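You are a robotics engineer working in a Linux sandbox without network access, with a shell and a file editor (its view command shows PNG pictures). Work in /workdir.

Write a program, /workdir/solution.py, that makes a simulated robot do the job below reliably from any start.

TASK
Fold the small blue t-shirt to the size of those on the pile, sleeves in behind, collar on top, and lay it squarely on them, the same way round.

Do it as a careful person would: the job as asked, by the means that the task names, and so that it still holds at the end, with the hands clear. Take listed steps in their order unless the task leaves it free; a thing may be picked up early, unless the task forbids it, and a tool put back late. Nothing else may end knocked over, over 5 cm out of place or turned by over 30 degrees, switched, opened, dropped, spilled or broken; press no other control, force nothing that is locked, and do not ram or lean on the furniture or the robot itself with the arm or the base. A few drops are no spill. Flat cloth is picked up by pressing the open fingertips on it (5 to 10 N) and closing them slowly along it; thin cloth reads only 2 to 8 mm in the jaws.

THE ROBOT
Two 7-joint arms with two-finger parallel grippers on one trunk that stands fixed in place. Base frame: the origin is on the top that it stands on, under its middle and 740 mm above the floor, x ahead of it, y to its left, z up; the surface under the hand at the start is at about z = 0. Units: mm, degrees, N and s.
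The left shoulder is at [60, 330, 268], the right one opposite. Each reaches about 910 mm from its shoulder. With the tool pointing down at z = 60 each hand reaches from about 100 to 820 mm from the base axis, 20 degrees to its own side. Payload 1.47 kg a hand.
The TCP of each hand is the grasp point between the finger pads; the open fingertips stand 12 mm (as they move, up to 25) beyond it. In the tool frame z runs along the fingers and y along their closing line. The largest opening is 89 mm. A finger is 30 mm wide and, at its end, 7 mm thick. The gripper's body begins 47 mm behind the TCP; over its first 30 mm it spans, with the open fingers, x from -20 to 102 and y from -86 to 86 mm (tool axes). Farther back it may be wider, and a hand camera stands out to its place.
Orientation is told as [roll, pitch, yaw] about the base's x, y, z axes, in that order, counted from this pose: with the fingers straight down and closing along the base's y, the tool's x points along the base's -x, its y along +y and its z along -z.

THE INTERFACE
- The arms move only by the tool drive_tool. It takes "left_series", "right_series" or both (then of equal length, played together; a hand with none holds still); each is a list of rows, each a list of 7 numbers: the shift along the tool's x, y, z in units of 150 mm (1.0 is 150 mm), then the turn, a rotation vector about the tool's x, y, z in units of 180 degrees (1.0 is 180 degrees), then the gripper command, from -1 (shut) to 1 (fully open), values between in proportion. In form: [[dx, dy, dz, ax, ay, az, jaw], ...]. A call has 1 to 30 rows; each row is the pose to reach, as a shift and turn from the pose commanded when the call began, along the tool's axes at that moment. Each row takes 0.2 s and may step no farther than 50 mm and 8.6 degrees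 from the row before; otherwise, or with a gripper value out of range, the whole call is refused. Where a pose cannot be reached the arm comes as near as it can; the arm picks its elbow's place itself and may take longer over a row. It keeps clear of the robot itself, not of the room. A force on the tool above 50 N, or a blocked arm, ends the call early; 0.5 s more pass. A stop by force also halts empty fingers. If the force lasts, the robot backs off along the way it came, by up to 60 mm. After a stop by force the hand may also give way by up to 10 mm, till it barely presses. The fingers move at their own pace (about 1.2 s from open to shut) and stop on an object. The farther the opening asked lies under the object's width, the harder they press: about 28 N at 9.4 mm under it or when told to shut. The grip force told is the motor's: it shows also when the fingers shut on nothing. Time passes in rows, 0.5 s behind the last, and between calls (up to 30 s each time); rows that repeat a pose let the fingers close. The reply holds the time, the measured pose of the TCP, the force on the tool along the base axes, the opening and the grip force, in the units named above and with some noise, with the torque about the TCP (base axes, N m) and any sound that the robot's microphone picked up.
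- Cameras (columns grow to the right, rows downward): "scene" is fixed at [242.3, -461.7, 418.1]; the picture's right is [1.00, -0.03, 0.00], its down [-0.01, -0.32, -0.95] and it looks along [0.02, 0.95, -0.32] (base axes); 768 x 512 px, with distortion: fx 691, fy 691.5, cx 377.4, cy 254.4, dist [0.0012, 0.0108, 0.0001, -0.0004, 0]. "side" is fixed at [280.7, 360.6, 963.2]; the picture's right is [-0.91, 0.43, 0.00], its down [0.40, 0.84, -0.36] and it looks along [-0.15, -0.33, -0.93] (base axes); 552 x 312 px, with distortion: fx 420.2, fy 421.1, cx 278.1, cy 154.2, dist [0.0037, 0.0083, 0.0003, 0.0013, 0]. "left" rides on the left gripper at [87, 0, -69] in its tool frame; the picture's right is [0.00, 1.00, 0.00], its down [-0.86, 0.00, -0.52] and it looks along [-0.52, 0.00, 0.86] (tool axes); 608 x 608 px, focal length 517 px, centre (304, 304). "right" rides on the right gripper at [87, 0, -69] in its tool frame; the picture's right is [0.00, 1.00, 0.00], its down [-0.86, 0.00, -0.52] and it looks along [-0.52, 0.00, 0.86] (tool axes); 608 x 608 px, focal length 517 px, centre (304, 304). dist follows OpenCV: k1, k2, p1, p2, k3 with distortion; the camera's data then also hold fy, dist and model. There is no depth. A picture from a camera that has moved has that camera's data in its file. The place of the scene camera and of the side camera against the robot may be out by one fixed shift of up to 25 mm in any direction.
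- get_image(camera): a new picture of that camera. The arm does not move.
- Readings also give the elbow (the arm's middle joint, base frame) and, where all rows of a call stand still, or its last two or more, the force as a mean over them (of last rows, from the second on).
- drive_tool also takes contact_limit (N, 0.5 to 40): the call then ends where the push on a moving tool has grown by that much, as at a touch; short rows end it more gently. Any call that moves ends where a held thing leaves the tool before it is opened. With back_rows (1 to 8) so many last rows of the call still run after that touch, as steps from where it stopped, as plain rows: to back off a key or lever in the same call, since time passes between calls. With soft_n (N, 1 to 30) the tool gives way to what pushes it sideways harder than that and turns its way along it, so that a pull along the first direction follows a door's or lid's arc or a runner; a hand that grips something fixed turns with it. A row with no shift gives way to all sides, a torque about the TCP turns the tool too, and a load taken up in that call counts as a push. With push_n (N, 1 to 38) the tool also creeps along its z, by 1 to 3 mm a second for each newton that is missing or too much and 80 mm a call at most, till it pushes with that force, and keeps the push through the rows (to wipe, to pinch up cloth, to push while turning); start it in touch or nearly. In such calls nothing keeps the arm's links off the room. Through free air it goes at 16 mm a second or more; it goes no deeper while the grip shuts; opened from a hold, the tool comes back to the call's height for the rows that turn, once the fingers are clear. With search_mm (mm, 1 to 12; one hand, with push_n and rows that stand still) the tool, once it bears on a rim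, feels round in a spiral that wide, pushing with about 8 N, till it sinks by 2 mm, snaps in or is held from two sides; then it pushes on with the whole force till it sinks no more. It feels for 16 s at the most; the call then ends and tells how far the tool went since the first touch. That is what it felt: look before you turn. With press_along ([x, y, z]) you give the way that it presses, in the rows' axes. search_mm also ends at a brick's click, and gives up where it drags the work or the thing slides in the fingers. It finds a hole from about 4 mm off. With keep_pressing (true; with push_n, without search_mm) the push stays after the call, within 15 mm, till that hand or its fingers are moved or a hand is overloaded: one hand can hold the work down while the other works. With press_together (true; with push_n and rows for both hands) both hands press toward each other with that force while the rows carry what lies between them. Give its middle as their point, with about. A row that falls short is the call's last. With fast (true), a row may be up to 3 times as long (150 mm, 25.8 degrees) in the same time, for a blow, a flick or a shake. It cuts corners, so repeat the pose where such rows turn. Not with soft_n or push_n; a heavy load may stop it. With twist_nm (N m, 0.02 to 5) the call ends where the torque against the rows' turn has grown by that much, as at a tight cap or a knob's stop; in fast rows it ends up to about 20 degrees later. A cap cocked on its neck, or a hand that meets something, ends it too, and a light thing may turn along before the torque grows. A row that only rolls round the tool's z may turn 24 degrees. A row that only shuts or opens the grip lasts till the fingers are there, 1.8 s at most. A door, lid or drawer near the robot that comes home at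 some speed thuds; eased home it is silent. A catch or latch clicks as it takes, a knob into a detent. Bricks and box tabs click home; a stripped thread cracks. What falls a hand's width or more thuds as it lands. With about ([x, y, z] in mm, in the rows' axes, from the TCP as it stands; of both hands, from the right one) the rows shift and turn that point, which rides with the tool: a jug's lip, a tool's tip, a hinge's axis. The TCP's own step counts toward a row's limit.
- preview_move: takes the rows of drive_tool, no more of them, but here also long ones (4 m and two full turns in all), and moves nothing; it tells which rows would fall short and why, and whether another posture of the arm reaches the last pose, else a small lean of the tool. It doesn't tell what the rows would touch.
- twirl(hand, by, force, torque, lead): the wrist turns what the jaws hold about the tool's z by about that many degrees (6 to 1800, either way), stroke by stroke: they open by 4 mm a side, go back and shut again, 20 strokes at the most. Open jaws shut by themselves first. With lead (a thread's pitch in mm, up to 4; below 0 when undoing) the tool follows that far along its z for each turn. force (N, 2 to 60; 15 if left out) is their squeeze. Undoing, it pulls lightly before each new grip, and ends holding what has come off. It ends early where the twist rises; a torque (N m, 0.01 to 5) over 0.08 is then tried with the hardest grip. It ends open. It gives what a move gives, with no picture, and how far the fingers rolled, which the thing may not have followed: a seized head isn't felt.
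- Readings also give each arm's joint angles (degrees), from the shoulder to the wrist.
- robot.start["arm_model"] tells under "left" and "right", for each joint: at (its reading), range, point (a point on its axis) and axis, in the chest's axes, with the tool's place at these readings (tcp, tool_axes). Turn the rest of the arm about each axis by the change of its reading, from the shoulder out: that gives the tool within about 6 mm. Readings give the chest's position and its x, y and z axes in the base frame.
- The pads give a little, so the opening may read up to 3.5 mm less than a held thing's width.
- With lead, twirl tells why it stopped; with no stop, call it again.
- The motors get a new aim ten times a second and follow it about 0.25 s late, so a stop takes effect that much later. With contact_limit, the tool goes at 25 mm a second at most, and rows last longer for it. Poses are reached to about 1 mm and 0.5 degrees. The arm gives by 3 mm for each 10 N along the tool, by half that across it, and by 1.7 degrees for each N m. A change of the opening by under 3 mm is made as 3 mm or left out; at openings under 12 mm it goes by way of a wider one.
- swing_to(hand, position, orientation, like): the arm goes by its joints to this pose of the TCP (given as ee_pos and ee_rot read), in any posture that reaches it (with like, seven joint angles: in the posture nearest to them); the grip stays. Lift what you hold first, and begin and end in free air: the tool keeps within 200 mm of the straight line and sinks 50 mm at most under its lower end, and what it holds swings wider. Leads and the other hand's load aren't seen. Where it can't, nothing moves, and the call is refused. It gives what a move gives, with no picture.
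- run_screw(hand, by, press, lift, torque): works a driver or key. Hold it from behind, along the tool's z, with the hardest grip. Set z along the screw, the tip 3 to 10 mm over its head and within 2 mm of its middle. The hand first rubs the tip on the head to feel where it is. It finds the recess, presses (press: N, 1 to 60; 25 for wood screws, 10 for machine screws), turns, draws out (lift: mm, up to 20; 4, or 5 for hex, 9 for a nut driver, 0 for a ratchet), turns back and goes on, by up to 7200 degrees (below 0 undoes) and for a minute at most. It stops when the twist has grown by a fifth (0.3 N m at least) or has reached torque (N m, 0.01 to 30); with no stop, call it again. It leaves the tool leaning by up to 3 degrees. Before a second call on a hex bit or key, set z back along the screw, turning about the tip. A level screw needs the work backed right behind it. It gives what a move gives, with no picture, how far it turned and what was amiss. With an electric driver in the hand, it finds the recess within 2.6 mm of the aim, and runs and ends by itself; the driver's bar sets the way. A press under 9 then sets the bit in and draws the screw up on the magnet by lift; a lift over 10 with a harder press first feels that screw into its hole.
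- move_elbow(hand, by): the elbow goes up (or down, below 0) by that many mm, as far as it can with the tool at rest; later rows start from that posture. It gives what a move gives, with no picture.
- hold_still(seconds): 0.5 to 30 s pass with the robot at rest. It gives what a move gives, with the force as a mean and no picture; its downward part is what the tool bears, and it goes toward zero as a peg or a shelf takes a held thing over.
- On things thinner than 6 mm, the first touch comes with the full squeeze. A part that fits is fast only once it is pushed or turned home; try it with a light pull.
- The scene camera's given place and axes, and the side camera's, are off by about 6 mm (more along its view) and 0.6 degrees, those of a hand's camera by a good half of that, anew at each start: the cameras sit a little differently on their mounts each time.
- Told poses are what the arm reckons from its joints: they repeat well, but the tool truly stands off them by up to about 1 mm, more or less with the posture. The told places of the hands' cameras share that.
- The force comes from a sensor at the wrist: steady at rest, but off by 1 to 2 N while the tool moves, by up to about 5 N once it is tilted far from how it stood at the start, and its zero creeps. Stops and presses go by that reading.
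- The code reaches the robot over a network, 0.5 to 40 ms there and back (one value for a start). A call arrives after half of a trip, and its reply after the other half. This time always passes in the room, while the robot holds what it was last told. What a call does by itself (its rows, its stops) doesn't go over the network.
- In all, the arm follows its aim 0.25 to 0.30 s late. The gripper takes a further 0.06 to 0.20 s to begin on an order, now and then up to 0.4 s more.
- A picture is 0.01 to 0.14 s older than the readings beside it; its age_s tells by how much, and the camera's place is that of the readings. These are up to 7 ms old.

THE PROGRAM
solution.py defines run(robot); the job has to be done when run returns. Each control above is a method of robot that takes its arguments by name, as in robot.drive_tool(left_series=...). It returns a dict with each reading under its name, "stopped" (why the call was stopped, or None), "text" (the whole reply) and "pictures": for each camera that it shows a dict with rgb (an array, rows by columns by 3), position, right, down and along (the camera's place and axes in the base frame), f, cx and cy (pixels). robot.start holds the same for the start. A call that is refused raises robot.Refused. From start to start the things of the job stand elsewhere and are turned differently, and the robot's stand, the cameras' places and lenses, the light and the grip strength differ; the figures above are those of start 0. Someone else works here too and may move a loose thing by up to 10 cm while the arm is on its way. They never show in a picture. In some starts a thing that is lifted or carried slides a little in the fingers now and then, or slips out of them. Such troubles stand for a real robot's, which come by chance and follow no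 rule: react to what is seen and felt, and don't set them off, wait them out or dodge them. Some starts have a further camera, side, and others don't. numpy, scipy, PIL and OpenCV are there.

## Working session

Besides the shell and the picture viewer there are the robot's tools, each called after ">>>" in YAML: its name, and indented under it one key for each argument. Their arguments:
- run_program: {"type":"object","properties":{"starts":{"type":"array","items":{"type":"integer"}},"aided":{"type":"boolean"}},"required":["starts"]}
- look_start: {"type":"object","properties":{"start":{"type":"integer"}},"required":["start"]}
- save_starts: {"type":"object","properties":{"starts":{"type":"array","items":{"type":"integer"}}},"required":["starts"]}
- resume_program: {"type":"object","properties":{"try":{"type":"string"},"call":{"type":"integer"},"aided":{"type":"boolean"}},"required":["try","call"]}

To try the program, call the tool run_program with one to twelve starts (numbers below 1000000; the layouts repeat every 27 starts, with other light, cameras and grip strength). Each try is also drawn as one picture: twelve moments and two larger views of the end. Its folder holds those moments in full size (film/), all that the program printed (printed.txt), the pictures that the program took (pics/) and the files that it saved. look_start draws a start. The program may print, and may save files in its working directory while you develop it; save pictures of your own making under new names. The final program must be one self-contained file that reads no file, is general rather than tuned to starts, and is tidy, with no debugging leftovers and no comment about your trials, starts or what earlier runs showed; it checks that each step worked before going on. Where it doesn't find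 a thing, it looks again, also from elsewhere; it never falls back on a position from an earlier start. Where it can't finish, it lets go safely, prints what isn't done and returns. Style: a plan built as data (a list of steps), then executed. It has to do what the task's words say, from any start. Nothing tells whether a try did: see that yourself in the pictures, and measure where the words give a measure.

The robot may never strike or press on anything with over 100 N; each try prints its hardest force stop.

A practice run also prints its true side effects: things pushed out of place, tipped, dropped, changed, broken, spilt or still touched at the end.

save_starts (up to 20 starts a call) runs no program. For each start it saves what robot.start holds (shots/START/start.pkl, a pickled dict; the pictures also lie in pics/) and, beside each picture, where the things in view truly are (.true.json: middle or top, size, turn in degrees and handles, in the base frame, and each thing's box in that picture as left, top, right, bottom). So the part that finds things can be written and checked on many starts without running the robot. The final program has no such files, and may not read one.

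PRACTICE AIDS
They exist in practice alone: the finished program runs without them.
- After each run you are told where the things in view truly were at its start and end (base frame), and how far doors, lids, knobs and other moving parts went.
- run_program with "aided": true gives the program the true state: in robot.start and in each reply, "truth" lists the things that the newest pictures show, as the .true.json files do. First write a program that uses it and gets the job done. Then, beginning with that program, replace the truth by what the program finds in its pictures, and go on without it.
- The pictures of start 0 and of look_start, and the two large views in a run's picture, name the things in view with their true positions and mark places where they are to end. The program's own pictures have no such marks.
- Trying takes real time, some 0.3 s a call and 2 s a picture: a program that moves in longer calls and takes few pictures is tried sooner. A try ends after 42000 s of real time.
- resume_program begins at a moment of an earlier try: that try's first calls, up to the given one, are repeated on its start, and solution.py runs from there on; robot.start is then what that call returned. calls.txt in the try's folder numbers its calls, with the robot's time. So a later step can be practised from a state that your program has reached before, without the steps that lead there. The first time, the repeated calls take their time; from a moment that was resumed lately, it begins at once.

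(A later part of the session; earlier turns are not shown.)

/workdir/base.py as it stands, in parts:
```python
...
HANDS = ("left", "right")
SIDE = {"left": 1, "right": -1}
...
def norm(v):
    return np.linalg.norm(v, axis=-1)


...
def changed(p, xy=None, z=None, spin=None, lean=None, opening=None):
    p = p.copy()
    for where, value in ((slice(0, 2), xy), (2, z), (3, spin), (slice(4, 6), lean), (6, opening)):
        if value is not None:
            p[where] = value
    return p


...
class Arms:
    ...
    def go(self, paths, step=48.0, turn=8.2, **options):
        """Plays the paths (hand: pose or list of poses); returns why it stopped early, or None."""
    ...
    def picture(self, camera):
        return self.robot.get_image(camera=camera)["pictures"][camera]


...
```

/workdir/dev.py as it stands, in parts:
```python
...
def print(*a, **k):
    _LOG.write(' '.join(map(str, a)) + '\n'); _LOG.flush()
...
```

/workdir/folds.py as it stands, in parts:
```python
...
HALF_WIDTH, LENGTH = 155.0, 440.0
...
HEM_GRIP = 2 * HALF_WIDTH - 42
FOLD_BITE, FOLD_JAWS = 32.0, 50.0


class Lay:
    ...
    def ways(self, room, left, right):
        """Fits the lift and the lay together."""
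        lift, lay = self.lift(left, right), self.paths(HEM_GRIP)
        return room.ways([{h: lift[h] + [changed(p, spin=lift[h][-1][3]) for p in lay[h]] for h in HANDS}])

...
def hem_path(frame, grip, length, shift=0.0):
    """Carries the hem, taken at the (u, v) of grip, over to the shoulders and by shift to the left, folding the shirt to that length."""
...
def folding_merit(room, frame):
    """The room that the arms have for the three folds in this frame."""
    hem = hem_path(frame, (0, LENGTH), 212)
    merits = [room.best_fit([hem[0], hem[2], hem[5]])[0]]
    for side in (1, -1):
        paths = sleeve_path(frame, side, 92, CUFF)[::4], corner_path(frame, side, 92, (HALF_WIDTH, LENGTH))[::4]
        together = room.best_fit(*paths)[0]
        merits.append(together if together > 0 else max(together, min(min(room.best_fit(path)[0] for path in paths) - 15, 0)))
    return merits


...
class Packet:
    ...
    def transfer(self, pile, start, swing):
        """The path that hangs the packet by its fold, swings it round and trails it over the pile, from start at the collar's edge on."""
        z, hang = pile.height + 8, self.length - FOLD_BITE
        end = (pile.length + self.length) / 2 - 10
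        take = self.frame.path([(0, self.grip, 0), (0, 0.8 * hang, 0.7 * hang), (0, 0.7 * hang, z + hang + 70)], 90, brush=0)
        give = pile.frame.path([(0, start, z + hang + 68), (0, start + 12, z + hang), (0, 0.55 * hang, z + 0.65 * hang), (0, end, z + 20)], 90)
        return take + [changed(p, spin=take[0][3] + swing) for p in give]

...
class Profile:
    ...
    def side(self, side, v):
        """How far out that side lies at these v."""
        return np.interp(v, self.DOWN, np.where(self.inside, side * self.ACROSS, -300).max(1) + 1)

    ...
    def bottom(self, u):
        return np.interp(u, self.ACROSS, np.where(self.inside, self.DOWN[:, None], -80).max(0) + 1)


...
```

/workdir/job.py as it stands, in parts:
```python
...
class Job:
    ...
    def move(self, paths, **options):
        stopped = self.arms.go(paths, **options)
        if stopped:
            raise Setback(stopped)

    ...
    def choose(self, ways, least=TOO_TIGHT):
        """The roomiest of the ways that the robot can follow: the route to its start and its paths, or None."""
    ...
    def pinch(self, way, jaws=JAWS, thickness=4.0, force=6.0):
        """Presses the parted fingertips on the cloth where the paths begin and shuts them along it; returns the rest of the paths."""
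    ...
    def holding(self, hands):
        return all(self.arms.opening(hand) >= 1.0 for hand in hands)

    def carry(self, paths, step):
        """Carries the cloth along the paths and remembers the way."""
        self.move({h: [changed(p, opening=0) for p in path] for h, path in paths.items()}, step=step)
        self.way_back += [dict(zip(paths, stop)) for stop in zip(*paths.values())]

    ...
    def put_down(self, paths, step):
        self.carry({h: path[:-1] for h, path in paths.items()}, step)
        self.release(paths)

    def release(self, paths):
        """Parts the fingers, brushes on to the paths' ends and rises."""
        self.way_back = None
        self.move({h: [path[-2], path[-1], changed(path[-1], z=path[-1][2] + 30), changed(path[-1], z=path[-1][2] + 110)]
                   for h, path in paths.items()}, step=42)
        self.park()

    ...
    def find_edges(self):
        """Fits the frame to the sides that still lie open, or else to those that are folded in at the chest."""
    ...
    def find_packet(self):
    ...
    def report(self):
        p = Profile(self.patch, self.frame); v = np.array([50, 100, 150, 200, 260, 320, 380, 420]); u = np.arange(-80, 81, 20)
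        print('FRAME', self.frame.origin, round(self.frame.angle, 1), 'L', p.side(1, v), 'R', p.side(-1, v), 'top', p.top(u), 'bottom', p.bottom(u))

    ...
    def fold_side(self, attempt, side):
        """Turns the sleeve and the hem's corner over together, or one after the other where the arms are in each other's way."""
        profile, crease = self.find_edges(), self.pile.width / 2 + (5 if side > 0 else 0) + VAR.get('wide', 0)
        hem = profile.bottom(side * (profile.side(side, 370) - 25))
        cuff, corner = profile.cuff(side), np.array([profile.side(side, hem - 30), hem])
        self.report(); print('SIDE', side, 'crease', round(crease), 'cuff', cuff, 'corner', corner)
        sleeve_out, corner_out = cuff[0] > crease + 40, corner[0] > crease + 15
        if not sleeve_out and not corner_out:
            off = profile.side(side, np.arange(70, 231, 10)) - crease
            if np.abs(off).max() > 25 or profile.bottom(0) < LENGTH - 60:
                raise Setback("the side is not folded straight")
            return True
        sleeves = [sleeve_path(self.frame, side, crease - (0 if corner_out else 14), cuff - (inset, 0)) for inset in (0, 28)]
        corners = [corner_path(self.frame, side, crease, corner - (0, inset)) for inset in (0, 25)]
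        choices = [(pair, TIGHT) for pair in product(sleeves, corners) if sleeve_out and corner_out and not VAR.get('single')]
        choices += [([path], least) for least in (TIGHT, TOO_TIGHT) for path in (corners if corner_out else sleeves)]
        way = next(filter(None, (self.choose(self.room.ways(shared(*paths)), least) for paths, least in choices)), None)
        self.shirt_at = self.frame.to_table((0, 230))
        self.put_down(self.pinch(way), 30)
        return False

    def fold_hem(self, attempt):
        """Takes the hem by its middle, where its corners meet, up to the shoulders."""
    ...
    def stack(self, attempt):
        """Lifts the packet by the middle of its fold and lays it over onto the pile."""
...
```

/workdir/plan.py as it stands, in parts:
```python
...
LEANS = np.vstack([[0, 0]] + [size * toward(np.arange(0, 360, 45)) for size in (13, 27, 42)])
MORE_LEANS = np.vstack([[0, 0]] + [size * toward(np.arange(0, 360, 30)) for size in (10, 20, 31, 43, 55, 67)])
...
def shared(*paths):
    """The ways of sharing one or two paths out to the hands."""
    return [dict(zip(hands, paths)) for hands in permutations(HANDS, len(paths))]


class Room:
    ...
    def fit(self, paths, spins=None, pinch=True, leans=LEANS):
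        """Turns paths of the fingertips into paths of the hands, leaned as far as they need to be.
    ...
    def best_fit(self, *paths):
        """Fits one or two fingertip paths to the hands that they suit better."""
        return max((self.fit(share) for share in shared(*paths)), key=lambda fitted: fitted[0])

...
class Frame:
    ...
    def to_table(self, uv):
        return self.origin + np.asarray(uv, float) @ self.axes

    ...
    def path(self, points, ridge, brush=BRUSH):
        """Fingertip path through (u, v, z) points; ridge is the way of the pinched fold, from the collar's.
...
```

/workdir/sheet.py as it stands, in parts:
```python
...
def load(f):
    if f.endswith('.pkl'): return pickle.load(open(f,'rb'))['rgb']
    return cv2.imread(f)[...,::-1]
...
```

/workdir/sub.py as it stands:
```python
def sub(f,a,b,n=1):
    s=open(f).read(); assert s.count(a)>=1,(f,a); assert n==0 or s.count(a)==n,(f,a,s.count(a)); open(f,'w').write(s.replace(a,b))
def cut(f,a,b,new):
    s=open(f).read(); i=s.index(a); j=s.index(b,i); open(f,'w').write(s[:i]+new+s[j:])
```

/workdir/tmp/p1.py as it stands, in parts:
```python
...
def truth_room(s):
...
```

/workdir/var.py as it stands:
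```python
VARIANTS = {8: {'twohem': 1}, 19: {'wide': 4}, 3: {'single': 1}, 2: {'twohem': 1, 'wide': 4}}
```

View /workdir/tmp/s.png

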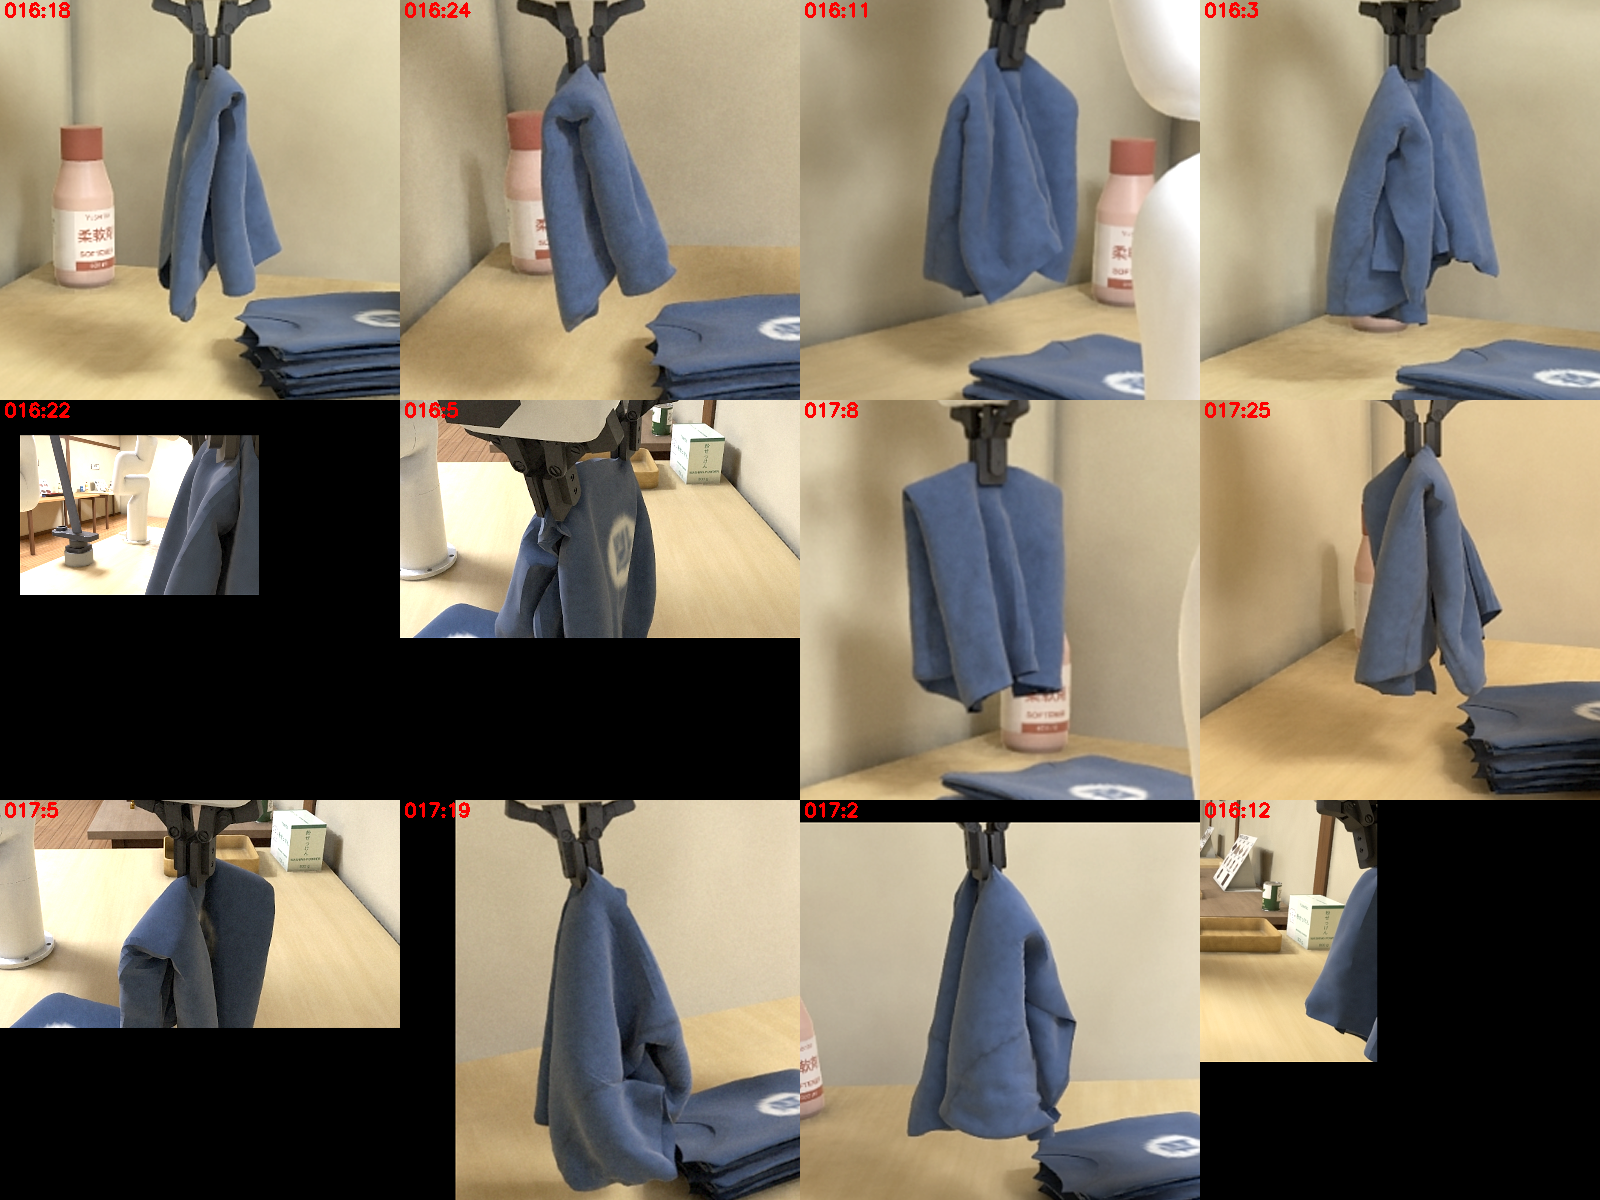

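```bash
cd /workdir; cat tmp/p1.py | head -40; sed -n 108,162p old5/folds.py; sed -n 420,470p old5/job.py
```

```text
import sys,glob,pickle,time,json
exec(''.join(open('/workdir/'+f).read() for f in('base.py','top.py','plan.py','folds.py')))
np.set_printoptions(precision=0,suppress=True)
YB=dict(zip([0,1,2,3,4,5,6,7,8,9,10,11,12,13,14,15,16,17,18,19,20,21,22,23,24,25,26],[660,460,310,510,310,760,610,610,510,660,310,710,460,610,610,510,660,410,510,460,610,410,510,660,510,310,610]))
WALL={0:686,1:734,6:734,12:734,19:734,15:588}
def rect(c,l,w,a): return np.array(c)+np.array([turned([sx*l/2,sy*w/2],a) for sx,sy in((1,1),(1,-1),(-1,-1),(-1,1))])
def truth_room(s):
    T=json.load(open(f'/workdir/shots/{s}/pics/000_scene.true.json'))['things']
    for c in('left','right','side'):
        try: T+=json.load(open(f'/workdir/shots/{s}/pics/000_{c}.true.json'))['things']
        except: pass
    p=max((t for t in T if t['name'].startswith('folded')),key=lambda t:t['centre'][2]); yaw=[v for k,v in p.items() if 'yaw' in k or 'turn' in k][0]
    w=WALL.get(s,782); yb=YB[s]; X,Y=GRID[...,0],GRID[...,1]
    top=(X<w-12)&(X>0)&(Y<yb+110)&(Y>yb-1260)&~filled(rect((w-306,yb),260,210,0))&~filled(rect((w-61,yb+10),110,170,0))
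    for b,r in(((60,330),72),((60,-330),72),((0,0),70)): top&=norm(GRID-b)>r
    pile=filled(rect(p['centre'][:2],239,199,yaw+90))
    return Room(top,pile,62),Frame(np.array(p['centre'][:2])+114*toward(yaw+90),yaw+90),T[0]
if __name__=='__main__':
    FOOT=np.vstack([resample(SHAPE*[0.94,1],40),[(u,v) for u in(-70,70) for v in(100,220,340)]])
    for s in (0,5,7,9,11,13,15,16,23,26,2,8):
        room,pile,_=truth_room(s); t=time.time()
        f=room.site(FOOT,lambda f:folding_merit(room,f),np.arange(-90,91,15))
        print(s,f.origin,round(f.angle),'hem',f.to_table((0,445)),'foot',round(sample(room.free,f.to_table(FOOT)).min()),np.array(folding_merit(room,f)),round(time.time()-t,1))
class Packet:
    """The folded shirt on the table, in a frame that runs down its middle."""

    def __init__(self, patch, frame):
        profile = Profile(patch, frame)
        self.frame, self.width = frame.shifted((profile.middle(), 0)), sum(profile.chest())
        self.length = np.median(profile.bottom(profile.middle() + np.arange(-60, 61, 10)))
        self.grip = self.length - FOLD_BITE + FOLD_JAWS / 2
        self.half = self.width / 2 - 24
        self.fullness = patch.sum() * CELL ** 2 / (self.width * self.length)
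        self.overhang = overhang(patch, self.frame, self.width, self.length)

    def corners(self, frame):
        return frame.to_table([(u * self.width / 2, v * self.length) for u in (-1, 1) for v in (0, 0.5, 1)])

    def turn(self, room, angle):
        """One hand draws the packet by the middle of its fold, round until its collar points about that way.

        Returns the fingertip's path and the frame in which it ends."""
        turns = []
        full = (angle - self.frame.angle) % 360
        pivot = (0, self.grip - 140)
        for turn, pull in product((full, full - 25, full - 335, full - 360), (0, 60, 120, 180)):
            drawn = self.frame.shifted((0, pull + 5))
            frames = [self.frame, self.frame.shifted((0, 5)), *(drawn.turned_about(pivot, a) for a in np.linspace(0, turn, 9))]
            path = [pose(f.to_table((0, self.grip)), 12 * (i > 0), f.angle + 90) for i, f in enumerate(frames)]
            path[0][4:6] = VAR.get('tilt', 0) * toward(self.frame.angle)
            path += frames[-1].path([(0, self.grip, 12), (0, self.grip + 30, 10)], 90)[1:]
            frames.append(frames[-1].shifted((0, 30)))
            lying = min(sample(room.free, self.corners(f)).min() for f in frames[2:])
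            taking = [frames[-1].path([(u, self.grip, 0), (u, 150, 150)], 90, brush=0) for u in (self.half, -self.half)]
            parts = [room.best_fit(path)[0], min(lying + 15, AMPLE), room.best_fit(*taking)[0]]
            merit = min(parts) + 0.3 * np.mean(parts) - 0.01 * (pull + abs(turn)) - 0.1 * abs(wrap(frames[-1].angle - angle))
            turns.append((merit, path, frames[-1]))
        return max(turns, key=lambda entry: entry[0])[1:]

    def transfer(self, pile, start, u, swing):
        """The path that hangs the packet by its fold, at u, and trails it over the pile, from start at the collar's edge on."""
        z, hang = pile.height + 8, self.length - FOLD_BITE
        end = (pile.length + self.length) / 2 - FOLD_BITE
        course = [(self.grip, 0), (0.8 * hang, 0.7 * hang), (0.7 * hang, z + hang + 65)]
        take = self.frame.path([(-u, v, height) for v, height in course], 90, brush=0)
        take[0][4:6] = VAR.get('tilt', 0) * toward(self.frame.angle)
        course = [(start, z + hang + 62), (start + 12, z + hang - 10), (0.5 * hang, z + 0.62 * hang), (end, z + 20)]
        give = pile.frame.path([(u, v, height) for v, height in course], 90)
        return take + [changed(p, spin=take[0][3] + swing) for p in give]

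    def transfers(self, pile, start):
        swing = wrap(pile.frame.angle - self.frame.angle - 180)
        if VAR.get('onehand'):
            return [{hand: self.transfer(pile, start, 0, s)} for hand in HANDS for s in (swing, swing - 360 * np.sign(swing))]
        return [{hand: self.transfer(pile, start, SIDE[hand] * self.half, swing) for hand in HANDS}]


def overhang(patch, frame, width, length):

    def fold_hem(self, attempt):
        """Both hands take the hem up to the shoulders, or one takes its middle where there is no room for two."""
        profile = self.find_edges()
        if profile.bottom(0) < 0.75 * LENGTH:
            self.find_packet()
            return True
        across = [side * (profile.side(side, profile.bottom(0) - 30) - 22) for side in (1, -1)]
        shift = profile.middle() - np.mean(across)
        length = self.pile.length + VAR.get('long', -6)
        *corners, middle = (hem_path(self.frame, (u, profile.bottom(u)), length, shift) for u in across + [np.mean(across)])
        way = self.choose(self.room.ways(shared(*corners))) or self.choose(self.room.ways(shared(middle)))
        self.shirt_at = self.frame.to_table((0, 112))
        self.put_down(self.pinch(way, thickness=10, force=8), 36)
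        return False

    def turn_round(self, attempt):
        """Turns the packet on the table so that, laid over, it has its collar where those on the pile have theirs."""
        self.find_packet()
        angle = self.pile.frame.angle + 180
        if abs(wrap(self.frame.angle - angle)) < 50 or VAR.get('onehand'):
            return True
        path, expected = self.packet.turn(self.room, angle)
        print('TURN', expected.origin, expected.angle)
        paths = self.pinch(self.choose(self.room.ways(shared(path))), jaws=FOLD_JAWS, thickness=14, force=8)
        self.frame = expected
        self.put_down(paths, 36)
        return False

    def stack(self, attempt):
        """Both hands lift the packet by the corners of its fold and lay it over onto the pile."""
        if self.stacked:
            return self.check_pile()
        self.find_packet()
        self.take_pile(self.find_pile(self.pile.middle) or self.pile)
        ways = [(spare - drawback, paths) for start, drawback in ((-40, 0), (-5, 8))
                for spare, paths in self.room.ways(self.packet.transfers(self.pile, start), MORE_LEANS)]
        paths = self.pinch(self.choose(sorted(ways, key=lambda way: -way[0])), jaws=FOLD_JAWS, thickness=14, force=8)
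        for first, last in ((0, 2), (2, 3)):
            self.carry({h: path[first:last] for h, path in paths.items()}, 36)
            self.on_pile = last == 3 and not any(self.holding([hand]) for hand in paths)
            if not self.holding(paths):
                raise Setback("the folded shirt has slipped out of the fingers")
        self.move({hand: [self.arms.at[hand]] * 3 for hand in paths})
        self.arms.picture('scene')
        self.on_pile = self.stacked = True
        self.put_down({h: path[3:] for h, path in paths.items()}, 30)
        return False

    def check_pile(self):
        """The shirt has to show its print in the right place and must not stand out over the pile."""
```

```bash
cd /workdir; cat > tmp/k2.py <<'EOF'
exec(open('/workdir/tmp/p1.py').read().split("if __name__")[0])
for s in range(27):
    room,pf,T=truth_room(s); out=[]
    for half in (42,):
        for start in (-30,0,40):
            z,hang=68,185
            course=[(start,z+hang+50),(0.5*hang,z+0.62*hang),(200,z+20)]
            paths={h:pf.path([(SIDE[h]*half,v,zz) for v,zz in course],90) for h in HANDS}
            best=None
            for leans in (LEANS,MORE_LEANS):
                w=[room.fit(paths,{h:pf.angle+90*k[i] for i,h in enumerate(HANDS)},pinch=False,leans=leans) for k in((1,-1),(1,1),(-1,-1))]
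                w=max(w,key=lambda x:x[0]); out.append(f"{w[0]:4.0f}/"+','.join(f"{max(norm(p[4:6]) for p in w[1][h]):.0f}" for h in HANDS))
    print(s,pf.to_table((0,114)),round(pf.angle),*out)
EOF
python3 tmp/k2.py
```

```text
0 [ 315. -107.] 20   11/27,42   12/31,31   11/27,42   12/31,31   11/27,42   12/31,31
1 [ 369. -292.] 18   12/27,27   12/20,31   12/27,27   12/20,31   12/27,27   12/20,31
2 [ 228. -549.] 21  -80/42,0  -22/67,0  -80/42,0  -22/67,0  -80/42,0  -22/67,0
3 [ 378. -311.] -13   14/42,27   14/43,20   14/42,27   17/31,20   18/27,27   17/31,20
4 [ 276. -517.] -15  -96/42,13  -28/67,10  -80/42,13  -10/67,10  -55/42,27    3/67,10
5 [231.   9.] -27   -3/42,27    8/55,31   -3/42,27    8/55,31   -3/42,27    8/55,31
6 [ 335. -256.] 12   13/13,27   14/10,20   13/13,27   14/10,20   13/13,27   14/10,20
7 [ 336. -209.] -19   15/27,27   15/20,20   15/27,27   15/20,20   15/27,27   15/20,20
8 [ 448. -291.] -23   -2/42,13   11/55,20   14/42,13   14/43,20   14/42,13   14/43,20
9 [ 435. -130.] -21   18/27,13   20/20,20   18/27,13   20/20,20   18/13,13   20/10,20
10 [ 232. -480.] 1  -17/42,13   -8/55,20  -17/42,13   -8/55,20  -17/42,13   -8/55,20
11 [410. -46.] -3   19/13,13   20/0,20   19/13,13   20/0,20   19/13,13   20/0,20
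12 [ 290. -360.] 13   -1/42,42    6/43,31   -1/42,42    6/43,31   -1/42,42    6/43,31
13 [ 444. -165.] 17   18/13,13   20/10,20   18/13,13   20/10,20   18/13,13   20/10,20
14 [ 290. -307.] 25    3/42,42    6/55,31    3/42,42    6/55,31    3/42,42    6/55,31
15 [ 280. -231.] -9   11/13,42   14/10,43   11/13,42   14/10,43   11/13,42   14/10,43
16 [ 418. -180.] 21   13/13,13   15/10,20   13/13,13   15/10,20   13/13,13   15/10,20
17 [ 412. -370.] 5   14/42,0   14/43,10   14/42,0   14/43,10   14/42,0   14/43,10
18 [ 290. -366.] 25   -0/42,42    4/43,43   -0/42,42    4/43,43   -0/42,42    4/43,43
19 [ 278. -275.] 1   11/13,42   12/20,43   11/13,42   12/10,43   11/13,42   12/10,43
20 [ 236. -215.] -65    5/42,27    6/55,31    5/42,27    6/55,20    5/42,27    6/55,31
21 [ 349. -353.] 23   11/27,42   12/31,31   11/27,42   12/20,31   11/27,42   12/20,31
22 [ 367. -391.] 15   11/42,27   12/43,31   11/42,27   12/31,31   11/42,27   12/31,31
23 [ 464. -137.] -11   18/27,13   17/31,20   18/27,13   20/20,20   18/13,13   20/10,20
24 [ 363. -308.] 13   13/27,13   14/20,20   13/27,13   15/20,20   13/27,13   15/20,20
25 [ 349. -503.] 23  -17/42,0   11/55,10  -17/42,0   11/55,10  -18/42,0   11/55,10
26 [ 312. -250.] 8   12/13,27   14/10,31   12/13,27   14/10,31   12/13,27   14/10,31
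```

```bash
cd /workdir; python3 - <<'EOF'
import pickle,glob
for d in('016_start18','016_start24','017_start8','016_start22','017_start25'):
    P=pickle.load(open(sorted(glob.glob(f'runs/{d}/v_*check_pile_[lr]*'))[-1],'rb'))
    print(d)
    for t in P['truth']:
        if t['name'].startswith('small') or (t['name'].startswith('folded') and d=='016_start18'): print('  ',{k:v for k,v in t.items() if k not in('box',)})
EOF
cat runs/016_start18/printed.txt | head; grep -E "^(FRAME|SIDE|PACKET|CUFFS)" runs/016_start18/log.txt runs/016_start24/log.txt runs/017_start8/log.txt runs/017_start25/log.txt | cut -c1-250
```

```text
016_start18
   {'name': 'small blue t-shirt', 'centre': [294.0, -359.0, 79.0], 'corners': [[428.0, -389.0, 61.0], [364.0, -243.0, 80.0], [173.0, -324.0, 73.0], [238.0, -476.0, 80.0]], 'top_z': 107.0, 'own_corners': [[356.0, -268.0, 67.0], [354.0, -358.0, 81.0], [354.0, -326.0, 97.0], [299.0, -308.0, 83.0]], 'lies_open': 0.26, 'neck': [398.0, -326.0, 60.0]}
   {'name': 'folded blue t-shirt', 'centre': [290.0, -366.0, 52.0], 'size': [189.0, 229.0, 21.0], 'yaw': -65.0, 'tilt': 0, 'foot_top_z': [42.0, 62.0]}
   {'name': 'folded blue t-shirt', 'centre': [292.0, -364.0, 31.0], 'size': [189.0, 229.0, 21.0], 'yaw': -64.0, 'tilt': 0, 'foot_top_z': [18.0, 43.0]}
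   {'name': 'folded blue t-shirt', 'centre': [290.0, -371.0, 10.0], 'size': [189.0, 229.0, 21.0], 'yaw': -66.0, 'tilt': 0, 'foot_top_z': [-2.0, 22.0]}
016_start24
   {'name': 'small blue t-shirt', 'centre': [366.0, -299.0, 78.0], 'corners': [[492.0, -365.0, 63.0], [465.0, -207.0, 68.0], [264.0, -236.0, 83.0], [291.0, -399.0, 89.0]], 'top_z': 115.0, 'own_corners': [[442.0, -251.0, 64.0], [439.0, -305.0, 80.0], [392.0, -261.0, 87.0], [410.0, -348.0, 77.0]], 'lies_open': 0.26, 'neck': [490.0, -279.0, 48.0]}
017_start8
   {'name': 'small blue t-shirt', 'centre': [430.0, -292.0, 80.0], 'corners': [[558.0, -275.0, 82.0], [392.0, -172.0, 89.0], [310.0, -332.0, 77.0], [459.0, -409.0, 70.0]], 'top_z': 111.0, 'own_corners': [[543.0, -280.0, 68.0], [496.0, -385.0, 79.0], [465.0, -304.0, 88.0], [449.0, -349.0, 80.0]], 'lies_open': 0.26, 'neck': [519.0, -349.0, 71.0]}
016_start22
   {'name': 'small blue t-shirt', 'centre': [367.0, -400.0, 77.0], 'corners': [[481.0, -492.0, 70.0], [442.0, -291.0, 83.0], [246.0, -349.0, 74.0], [295.0, -496.0, 89.0]], 'top_z': 98.0, 'own_corners': [[430.0, -317.0, 66.0], [468.0, -466.0, 49.0], [449.0, -381.0, 64.0], [415.0, -414.0, 75.0]], 'lies_open': 0.29, 'neck': [482.0, -366.0, 63.0]}
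017_start25
   {'name': 'small blue t-shirt', 'centre': [346.0, -503.0, 80.0], 'corners': [[479.0, -532.0, 75.0], [379.0, -388.0, 79.0], [228.0, -482.0, 79.0], [296.0, -617.0, 75.0]], 'top_z': 110.0, 'own_corners': [[390.0, -418.0, 69.0], [413.0, -528.0, 71.0], [377.0, -459.0, 79.0], [390.0, -500.0, 72.0]], 'lies_open': 0.27, 'neck': [427.0, -436.0, 64.0]}
runs/016_start18/log.txt:FRAME [611.4 -16.7] 1.6 L [143. 169. 155. 151. 155. 155. 157. 157.] R [131. 177. 179. 153. 155. 157. 153. 151.] top [25. 17.  5. 11. 13.  9.  1. 11. 19.] bottom [431. 433. 429. 429. 429. 427. 427. 427. 427.]
runs/016_start18/log.txt:CUFFS {1: array([171.,  94.]), -1: array([175., 104.])}
runs/016_start18/log.txt:FRAME [607.1 -25.5] -0.1 L [155. 191. 169. 161. 159. 155. 155. 153.] R [147. 183. 183. 155. 157. 159. 155. 149.] top [23. 15.  3. 11. 15. 13. 11.  1. 17.] bottom [423. 423. 423. 423. 423. 421. 421. 421. 421.]
runs/016_start18/log.txt:CUFFS {1: array([191., 104.]), -1: array([183., 104.])}
runs/016_start18/log.txt:FRAME [605.3 -34.2] -1.3 L [ 157.  201.  169.  159.  159.  155.  155. -299.] R [ 153.  185.  185.  159.  159.  159.  153. -299.] top [23. 13. -1.  9. 15. 15. 11.  1. 17.] bottom [417. 417. 417. 415. 417. 415. 415. 415. 417.]
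runs/016_start18/log.txt:CUFFS {1: array([201., 102.]), -1: array([185., 100.])}
runs/016_start18/log.txt:FRAME [605.3 -34.2] -1.3 L [ 157.  201.  169.  159.  159.  155.  155. -299.] R [ 153.  185.  185.  159.  159.  159.  153. -299.] top [23. 13. -1.  9. 15. 15. 11.  1. 17.] bottom [417. 417. 417. 415. 417. 415. 415. 415. 417.]
runs/016_start18/log.txt:SIDE 1 crease 91 cuff [201. 102.] corner [156. 415.]
runs/016_start18/log.txt:FRAME [604.2 -10.5] 2.0 L [85. 85. 85. 89. 87. 85. 83. 85.] R [139. 189. 189. 153. 155. 155. 155. 151.] top [25. 15.  3.  9. 13. 11.  5. -1. 13.] bottom [427. 427. 429. 429. 427. 431. 429. 431. 433.]
runs/016_start18/log.txt:SIDE 1 crease 91 cuff [ 85. 130.] corner [ 83. 431.]
runs/016_start18/log.txt:FRAME [604.2 -10.5] 2.0 L [85. 85. 85. 89. 87. 85. 83. 85.] R [139. 189. 189. 153. 155. 155. 155. 151.] top [25. 15.  3.  9. 13. 11.  5. -1. 13.] bottom [427. 427. 429. 429. 427. 431. 429. 431. 433.]
runs/016_start18/log.txt:SIDE -1 crease 91 cuff [193. 114.] corner [153. 425.]
runs/016_start18/log.txt:FRAME [599.8  -4.2] 2.2 L [79. 77. 77. 79. 75. 71. 67. 65.] R [89. 87. 85. 89. 89. 89. 83. 91.] top [ 21.   9.   9.  13.  13.  11.   1.  11. 183.] bottom [431. 429. 429. 427. 429. 427. 431. 433. 187.]
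runs/016_start18/log.txt:SIDE -1 crease 91 cuff [ 85. 130.] corner [ 88. 429.]
runs/016_start18/log.txt:FRAME [592.6 -12. ] 0.1 L [  83.   81.   81.   81. -299. -299. -299. -299.] R [  85.   83.   81.   87. -299. -299. -299. -299.] top [21.  9.  3. 11. 13. 11.  5.  7. 19.] bottom [209. 211. 213. 213. 215. 215. 215. 215. 209.]
runs/016_start18/log.txt:PACKET 164.0 215.0 0.95 3.6
runs/016_start18/log.txt:FRAME [592.6 -12. ] 0.1 L [  83.   81.   81.   81. -299. -299. -299. -299.] R [  85.   83.   81.   87. -299. -299. -299. -299.] top [21.  9.  3. 11. 13. 11.  5.  7. 19.] bottom [209. 211. 213. 213. 215. 215. 215. 215. 209.]
runs/016_start18/log.txt:PACKET 164.0 215.0 0.95 3.6
runs/016_start18/log.txt:FRAME [592.6 -12. ] 0.1 L [  83.   81.   81.   81. -299. -299. -299. -299.] R [  85.   83.   81.   87. -299. -299. -299. -299.] top [21.  9.  3. 11. 13. 11.  5.  7. 19.] bottom [209. 211. 213. 213. 215. 215. 215. 215. 209.]
runs/016_start18/log.txt:PACKET 164.0 215.0 0.95 3.6
runs/016_start24/log.txt:FRAME [595.1 146.6] 12.6 L [147. 197. 179. 153. 155. 155. 153. 153.] R [131. 227. 217. 157. 157. 155. 153. 153.] top [31. 21. 15.  9. 11.  5.  3. 13. 21.] bottom [441. 439. 439. 439. 441. 441. 439. 439. 439.]
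runs/016_start24/log.txt:CUFFS {1: array([199., 106.]), -1: array([223., 130.])}
runs/016_start24/log.txt:FRAME [589.6 147.1] 13.7 L [161. 211. 187. 159. 155. 157. 155. 155.] R [151. 237. 223. 163. 161. 157. 155. 153.] top [29. 19.  7.  9. 11.  9.  3.  9. 17.] bottom [431. 431. 431. 429. 429. 429. 429. 429. 427.]
runs/016_start24/log.txt:CUFFS {1: array([213., 104.]), -1: array([231., 120.])}
runs/016_start24/log.txt:FRAME [589.6 147.1] 13.7 L [161. 211. 187. 159. 155. 157. 155. 155.] R [151. 237. 223. 163. 161. 157. 155. 153.] top [29. 19.  7.  9. 11.  9.  3.  9. 17.] bottom [431. 431. 431. 429. 429. 429. 429. 429. 427.]
runs/016_start24/log.txt:SIDE 1 crease 91 cuff [213. 104.] corner [156. 425.]
runs/016_start24/log.txt:FRAME [578.8 172.1] 17.5 L [79. 79. 81. 83. 83. 83. 83. 85.] R [133. 231. 227. 161. 159. 157. 155. 155.] top [29. 17.  9. 11. 11.  7. -1. 13. 25.] bottom [439. 439. 439. 439. 439. 437. 435. 435. 439.]
runs/016_start24/log.txt:SIDE 1 crease 91 cuff [ 81. 130.] corner [ 85. 435.]
runs/016_start24/log.txt:FRAME [578.8 172.1] 17.5 L [79. 79. 81. 83. 83. 83. 83. 85.] R [133. 231. 227. 161. 159. 157. 155. 155.] top [29. 17.  9. 11. 11.  7. -1. 13. 25.] bottom [439. 439. 439. 439. 439. 437. 435. 435. 439.]
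runs/016_start24/log.txt:SIDE -1 crease 91 cuff [235. 136.] corner [154. 439.]
runs/016_start24/log.txt:FRAME [582.6 157.7] 15.4 L [83. 81. 83. 81. 79. 73. 67. 67.] R [81. 85. 85. 87. 87. 91. 89. 89.] top [35. 17. 11.  9.  9.  9.  1. 15. 27.] bottom [439. 435. 435. 437. 435. 435. 437. 441. 235.]
runs/016_start24/log.txt:SIDE -1 crease 91 cuff [ 85. 130.] corner [ 88. 437.]
runs/016_start24/log.txt:FRAME [576.  167.8] 21.8 L [  87.   85.   85.   83. -299. -299. -299. -299.] R [  85.   85.   85.   87. -299. -299. -299. -299.] top [35. 19.  9.  9.  9.  7.  3. 13. 25.] bottom [213. 217. 215. 219. 221. 221. 221. 221. 217.]
runs/016_start24/log.txt:PACKET 170.0 221.0 0.93 4.4
runs/016_start24/log.txt:FRAME [576.  167.8] 21.8 L [  87.   85.   85.   83. -299. -299. -299. -299.] R [  85.   85.   85.   87. -299. -299. -299. -299.] top [35. 19.  9.  9.  9.  7.  3. 13. 25.] bottom [213. 217. 215. 219. 221. 221. 221. 221. 217.]
runs/016_start24/log.txt:PACKET 170.0 221.0 0.93 4.4
runs/016_start24/log.txt:FRAME [576.  167.8] 21.8 L [  87.   85.   85.   83. -299. -299. -299. -299.] R [  85.   85.   85.   87. -299. -299. -299. -299.] top [35. 19.  9.  9.  9.  7.  3. 13. 25.] bottom [213. 217. 215. 219. 221. 221. 221. 221. 217.]
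runs/016_start24/log.txt:PACKET 170.0 221.0 0.93 4.4
runs/017_start8/log.txt:FRAME [567.2 124.2] 11.6 L [185. 243. 209. 159. 161. 161. 163. 157.] R [177. 237. 217. 165. 163. 161. 161. 159.] top [19.  9. 11. 15. 15. 11.  3.  9. 17.] bottom [423. 423. 423. 423. 423. 421. 421. 421. 421.]
runs/017_start8/log.txt:CUFFS {1: array([229., 124.]), -1: array([229., 132.])}
runs/017_start8/log.txt:FRAME [567.2 124.2] 11.6 L [185. 243. 209. 159. 161. 161. 163. 157.] R [177. 237. 217. 165. 163. 161. 161. 159.] top [19.  9. 11. 15. 15. 11.  3.  9. 17.] bottom [423. 423. 423. 423. 423. 421. 421. 421. 421.]
runs/017_start8/log.txt:SIDE 1 crease 94 cuff [229. 124.] corner [161. 419.]
runs/017_start8/log.txt:FRAME [561.7 129.3] 12.8 L [101.  89.  91.  93.  93.  93.  89.  85.] R [165. 231. 209. 153. 155. 155. 155. 157.] top [25. 15.  3. 11. 11. 11.  9. -1. 15.] bottom [427. 429. 429. 429. 429. 433. 435. 435. 435.]
runs/017_start8/log.txt:SIDE 1 crease 94 cuff [ 91. 130.] corner [ 88. 435.]
runs/017_start8/log.txt:FRAME [561.7 129.3] 12.8 L [101.  89.  91.  93.  93.  93.  89.  85.] R [165. 231. 209. 153. 155. 155. 155. 157.] top [25. 15.  3. 11. 11. 11.  9. -1. 15.] bottom [427. 429. 429. 429. 429. 433. 435. 435. 435.]
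runs/017_start8/log.txt:SIDE -1 crease 89 cuff [225. 124.] corner [155. 429.]
runs/017_start8/log.txt:FRAME [552.7 134.2] 13.5 L [105.  87.  85.  87.  87.  85.  83.  81.] R [93. 93. 91. 91. 89. 83. 81. 81.] top [23.  9. 11. 13. 13.  9.  3. 11. 23.] bottom [429. 433. 431. 429. 427. 431. 431. 431. 429.]
runs/017_start8/log.txt:SIDE -1 crease 89 cuff [ 91. 130.] corner [ 81. 433.]
runs/017_start8/log.txt:FRAME [552.6 134.4] 13.5 L [105.  85.  85.  87.  87.  85.  83.  81.] R [93. 93. 91. 91. 89. 83. 81. 81.] top [23.  9. 11. 13. 11.  9.  3. 11. 23.] bottom [429. 433. 431. 429. 427. 431. 431. 431. 429.]
runs/017_start8/log.txt:FRAME [555.5 137.3] 15.8 L [ 103.   87.   89.   91. -299. -299. -299. -299.] R [  91.   93.   87.   85. -299. -299. -299. -299.] top [27. 17. 13. -5. 25. -3.  3. 15. 27.] bottom [207. 209. 211. 211. 211. 209. 209. 205. 205.]
runs/017_start8/log.txt:PACKET 178.0 211.0 0.95 15.8
runs/017_start8/log.txt:FRAME [555.5 137.3] 15.8 L [ 103.   87.   89.   91. -299. -299. -299. -299.] R [  91.   93.   87.   85. -299. -299. -299. -299.] top [27. 17. 13. -5. 25. -3.  3. 15. 27.] bottom [207. 209. 211. 211. 211. 209. 209. 205. 205.]
runs/017_start8/log.txt:PACKET 178.0 211.0 0.95 15.8
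runs/017_start25/log.txt:FRAME [613.2 -70.3] 12.3 L [139. 205. 197. 155. 155. 155. 157. 157.] R [125. 207. 195. 157. 157. 157. 155. 153.] top [31. 21. 11.  9. 11.  7. -3. 15. 23.] bottom [437. 437. 437. 435. 435. 433. 433. 433. 433.]
runs/017_start25/log.txt:CUFFS {1: array([205., 138.]), -1: array([207., 146.])}
runs/017_start25/log.txt:FRAME [611.7 -71.5] 12.5 L [153. 221. 209. 159. 157. 155. 157. 155.] R [139. 217. 211. 163. 159. 159. 157. 155.] top [31. 23.  7.  9. 11.  9. -1. 13. 21.] bottom [431. 429. 429. 429. 429. 429. 429. 427. 427.]
runs/017_start25/log.txt:CUFFS {1: array([227., 122.]), -1: array([213., 136.])}
runs/017_start25/log.txt:FRAME [611.7 -71.5] 12.5 L [153. 221. 209. 159. 157. 155. 157. 155.] R [139. 217. 211. 163. 159. 159. 157. 155.] top [31. 23.  7.  9. 11.  9. -1. 13. 21.] bottom [431. 429. 429. 429. 429. 429. 429. 427. 427.]
runs/017_start25/log.txt:SIDE 1 crease 95 cuff [227. 122.] corner [158. 427.]
runs/017_start25/log.txt:FRAME [596.9 -49.3] 15.9 L [99. 89. 83. 87. 87. 87. 83. 83.] R [133. 219. 215. 159. 157. 155. 153. 153.] top [31. 17.  7. 11. 11.  9.  3.  9. 25.] bottom [435. 435. 435. 433. 435. 433. 433. 433. 437.]
runs/017_start25/log.txt:SIDE 1 crease 95 cuff [ 81. 130.] corner [ 82. 433.]
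runs/017_start25/log.txt:FRAME [596.9 -49.3] 15.9 L [99. 89. 83. 87. 87. 87. 83. 83.] R [133. 219. 215. 159. 157. 155. 153. 153.] top [31. 17.  7. 11. 11.  9.  3.  9. 25.] bottom [435. 435. 435. 433. 435. 433. 433. 433. 437.]
runs/017_start25/log.txt:SIDE -1 crease 90 cuff [219. 144.] corner [153. 433.]
runs/017_start25/log.txt:FRAME [589.3 -54.7] 15.0 L [101.  91.  81.  85.  81.  79.  75.  71.] R [83. 87. 85. 81. 77. 79. 85. 85.] top [29.  9. 11. 11. 11.  7. -1. 15. 27.] bottom [429. 431. 429. 425. 427. 425. 429. 431. 295.]
runs/017_start25/log.txt:SIDE -1 crease 90 cuff [ 83. 130.] corner [ 85. 429.]
runs/017_start25/log.txt:FRAME [589.3 -54.7] 15.0 L [101.  91.  81.  85.  81.  79.  75.  71.] R [83. 87. 85. 81. 77. 79. 85. 85.] top [29.  9. 11. 11. 11.  7. -1. 15. 27.] bottom [429. 431. 429. 425. 427. 425. 429. 431. 295.]
runs/017_start25/log.txt:FRAME [592.8 -50.2] 17.5 L [  93.   87.   83.   89. -299. -299. -299. -299.] R [  85.   89.   83.   75. -299. -299. -299. -299.] top [31. 11. 13. -9. 13.  9.  1. 19. 29.] bottom [169. 205. 209. 213. 215. 217. 215. 211. 207.]
runs/017_start25/log.txt:PACKET 172.0 213.0 0.93 8.2
runs/017_start25/log.txt:FRAME [592.8 -50.2] 17.5 L [  93.   87.   83.   89. -299. -299. -299. -299.] R [  85.   89.   83.   75. -299. -299. -299. -299.] top [31. 11. 13. -9. 13.  9.  1. 19. 29.] bottom [169. 205. 209. 213. 215. 217. 215. 211. 207.]
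runs/017_start25/log.txt:PACKET 172.0 213.0 0.93 8.2
```

```bash
cd /workdir; mkdir -p old6; cp base.py top.py plan.py folds.py job.py old6/; python3 - <<'EOF'
from sub import *
sub('folds.py','''    hem = hem_path(frame, (0, LENGTH), 212)
    merits = [room.best_fit([hem[0], hem[2], hem[5]])[0]]
''','''    hem = (hem_path(frame, (u, LENGTH), 212) for u in (HEM_SPACING / 2, -HEM_SPACING / 2))
    merits = [room.best_fit(*([path[0], path[2], path[5]] for path in hem))[0] - 5]
''')
sub('folds.py','FOLD_BITE, FOLD_JAWS = 32.0, 50.0\n','HEM_SPACING = 114.0\nFOLD_BITE, FOLD_JAWS = 32.0, 50.0\n')
cut('folds.py','        take = self.frame.path([(0, self.grip, 0), (0, 0.8','        give = pile','''        roll = [(self.grip, 0), (hang - 40, 62), (25, hang - 5), (25, z + hang + 70)]
        take = self.frame.path([(0, v, height) for v, height in roll], 90, brush=0)
''')
sub('folds.py','The path that hangs the packet by its fold, swings','The path that rolls the packet up by its fold until it hangs, swings')
sub('job.py','''        self.move({h: [path[-2], path[-1], changed(path[-1], z=path[-1][2] + 30), changed(path[-1], z=path[-1][2] + 110)]
                   for h, path in paths.items()}, step=42)
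''','''        self.arms.go({h: [path[-2], path[-1], changed(path[-1], z=path[-1][2] + 30), changed(path[-1], z=path[-1][2] + 110)]
                      for h, path in paths.items()}, step=42)
''')
cut('job.py','    def fold_hem(self, attempt):','    def stack(self','''    def fold_hem(self, attempt):
        """Both hands take the hem up to the shoulders."""
        profile = self.find_edges()
        if profile.bottom(0) < 0.75 * LENGTH:
            self.find_packet()
            return True
        left, right = (profile.side(side, profile.bottom(0) - 30) for side in (1, -1))
        middle, half = (left - right) / 2, max(left + right - 44, HEM_SPACING) / 2
        self.report()
        paths = [hem_path(self.frame, (u, profile.bottom(u)), self.pile.length - 6, profile.middle() - middle) for u in (middle + half, middle - half)]
        self.shirt_at = self.frame.to_table((0, 112))
        self.put_down(self.pinch(self.choose(self.room.ways(shared(*paths), MORE_LEANS), 0), thickness=10, force=8), 36)
        return False

''')
sub('job.py','(5 if side > 0 else 0)','(3 if side > 0 else 0)')
sub('job.py','''        for first, last in ((0, 2), (2, 3)):
            self.carry({h: path[first:last] for h, path in paths.items()}, 36)
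            self.on_pile = last == 3 and not self.holding(paths)
''','''        for first, last in ((0, 3), (3, 4)):
            self.carry({h: path[first:last] for h, path in paths.items()}, 36)
            self.arms.picture('scene')
            self.on_pile = last == 4 and not self.holding(paths)
''')
sub('job.py','''        self.move({hand: [self.arms.at[hand]] * 3 for hand in paths})
        self.arms.picture('scene')
''','''        self.move({hand: [self.arms.at[hand]] * 3 for hand in paths})
''')
sub('job.py','self.put_down({h: path[3:] for h, path in paths.items()}, 30)','self.put_down({h: path[4:] for h, path in paths.items()}, 30)')
open('var.py','w').write('VARIANTS = {}\n')
EOF
./mk.sh base.py top.py plan.py folds.py job.py var.py; (python3 tmp/t5.py 0 1 2 3 4 5 6 7 8 9 10 11 12 13 > tmp/a.txt &  python3 tmp/t5.py 14 15 16 17 18 19 20 21 22 23 24 25 26 > tmp/b.txt; wait); cat tmp/a.txt tmp/b.txt
```

```text
0 cpu 35 sim 103 F:-5 L:-11.0 F:-5 L:-9.77 N:-129 N:-129 N:-101 N:-101 F:22 N:-12 F:-11 F:10 F:25 F:[ ['SITE [536.1  46.6] -51 [ 2.6  3.7 -1.2 -4.1]']
1 cpu 31 sim 102 F:8 L:7.75 F:8 L:7.75 F:25 F:21 F:22 F:20 F:[ ['SITE [631.3  65.7] 3 [15.8 16.2 25.  21.2]']
2 cpu 30 sim 102 F:11 L:11.25 F:11 L:11.25 F:23 F:25 F:22 F:25 F:[ ['SITE [ 601.3 -118.7] -13 [19.1 16.8 24.3 25. ]']
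3 cpu 33 sim 99 F:11 L:11.25 F:11 L:11.25 F:25 F:24 F:22 F:20 F:[-0.1 ['SITE [597.4 116.4] 13 [19.2 16.8 25.  24.4]']
4 cpu 33 sim 102 F:11 L:11.25 F:11 L:11.25 F:23 F:25 F:22 F:20 F:[ ['SITE [ 601.3 -118.7] -13 [19.1 16.8 24.3 25. ]']
5 cpu 36 sim 101 F:4 L:4.0 F:4 L:4.0 N:-164 N:-163 N:-158 N:-158 F:19 F:9 F:10 F:25 F:[ ['SITE [658.9 233.9] -18 [11.7  4.3  0.  11.5]']
6 cpu 34 sim 103 F:8 L:7.75 F:8 L:7.75 F:25 F:25 F:19 F:20 F:[ ['SITE [643.   70.6] 1 [15.8 13.5 25.  25. ]']
7 cpu 35 sim 103 F:4 L:4.0 F:4 L:1.461 F:25 F:10 F:16 F:17 F:[ ['SITE [697.9  81.7] -8 [12. 10. 25. 10.]']
8 cpu 32 sim 98 F:11 L:11.25 F:11 L:11.25 F:25 F:25 F:22 F:20 F:[ ['SITE [603.5 139.1] 15 [19.2 16.8 25.  25. ]']
9 cpu 34 sim 104 F:0 L:0.701 F:0 L:2.246 F:9 F:25 F:11 F:17 F:[ ['SITE [471.9 303.4] 36 [ 8.2  6.3  8.5 25. ]']
10 cpu 36 sim 100 F:11 L:11.25 F:11 L:11.25 F:20 F:25 F:22 F:20 F:[ ['SITE [ 596.9 -115.9] -13 [19.2 16.8 24.2 25. ]']
11 cpu 36 sim 101 F:-10 L:-9.14 F:-10 L:0.667 N:-241 N:-238 N:-236 N:-233 F:15 F:2 F:7 F:22 F:[ ['SITE [652.  285.2] -22 [-2.3 -0.7  0.   3.8]']
12 cpu 33 sim 100 F:12 L:11.5 F:12 L:11.5 F:25 F:25 F:22 F:17 F:[ ['SITE [589.9   4.9] 0 [19.5 16.8 25.  25. ]']
13 cpu 37 sim 105 F:4 L:4.816 F:4 L:5.676 F:8 F:24 F:11 F:20 F:[-0.2 ['SITE [468.9 300.5] 35 [12.3  6.2  7.5 22.5]']
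14 cpu 31 sim 100 F:12 L:11.5 F:12 L:11.5 F:25 F:25 F:22 F:17 F:[ ['SITE [596.3   1.6] 0 [19.5 16.8 25.  25. ]']
15 cpu 32 sim 71 F:-15 L:-20.3 F:-15 L:-20.1 N:-14 N:-22 F:-9 F:7 N:-5 S:Could not fold the hem up: the arms have no room for the next move. ['SITE [479.2 256.7] 25 [ -7.2 -11.1  -8.    5.5]']
16 cpu 33 sim 103 F:-2 L:-0.64 F:-2 L:1.381 F:25 F:15 F:12 F:20 F:[ ['SITE [653.6 154.4] 6 [ 6.4  6.2 25.   8. ]']
17 cpu 34 sim 102 F:8 L:7.75 F:8 L:7.75 F:19 F:25 F:22 F:20 F:[ ['SITE [666.5  39.1] 9 [15.8 16.8 25.  25. ]']
18 cpu 30 sim 99 F:12 L:11.5 F:12 L:11.5 F:25 F:25 F:22 F:18 F:[ ['SITE [585.1   2.5] 0 [19.5 16.8 25.  25. ]']
19 cpu 35 sim 104 F:8 L:7.75 F:8 L:7.75 F:25 F:25 F:21 F:15 F:[ ['SITE [636.9  -7.5] -9 [15.8 15.  25.  24.7]']
20 cpu 33 sim 102 F:4 L:4.0 F:4 L:4.0 F:23 F:15 F:17 F:20 F:[ ['SITE [684.1  31.5] -14 [12.  11.9 23.6 15. ]']
21 cpu 32 sim 101 F:9 L:11.5 F:12 L:11.5 F:25 F:25 F:22 F:20 F:[ ['SITE [626.8   7. ] 0 [19.5 16.8 25.  23.8]']
22 cpu 30 sim 103 F:12 L:11.5 F:12 L:11.5 F:25 F:20 F:22 F:22 F:[ ['SITE [628.5   1.4] 0 [19.5 16.8 25.  18.8]']
23 cpu 35 sim 105 F:0 L:0.942 F:0 L:2.351 F:11 F:25 F:11 F:17 F:[ ['SITE [475.6 300. ] 35 [ 8.4  6.3 11.  25. ]']
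24 cpu 34 sim 99 F:11 L:11.25 F:11 L:11.25 F:25 F:24 F:22 F:20 F:[ ['SITE [593.3 109.7] 12 [19.2 16.8 25.  25. ]']
25 cpu 33 sim 103 F:8 L:7.75 F:8 L:7.75 F:25 F:25 F:21 F:22 F:[ ['SITE [ 652.8 -107.9] -7 [15.8 16.  25.  25. ]']
26 cpu 35 sim 103 F:6 L:6.705 F:6 L:7.75 F:25 F:25 F:19 F:20 F:[ ['SITE [664.3  88.5] 2 [14.1 13.8 25.  23.5]']
```

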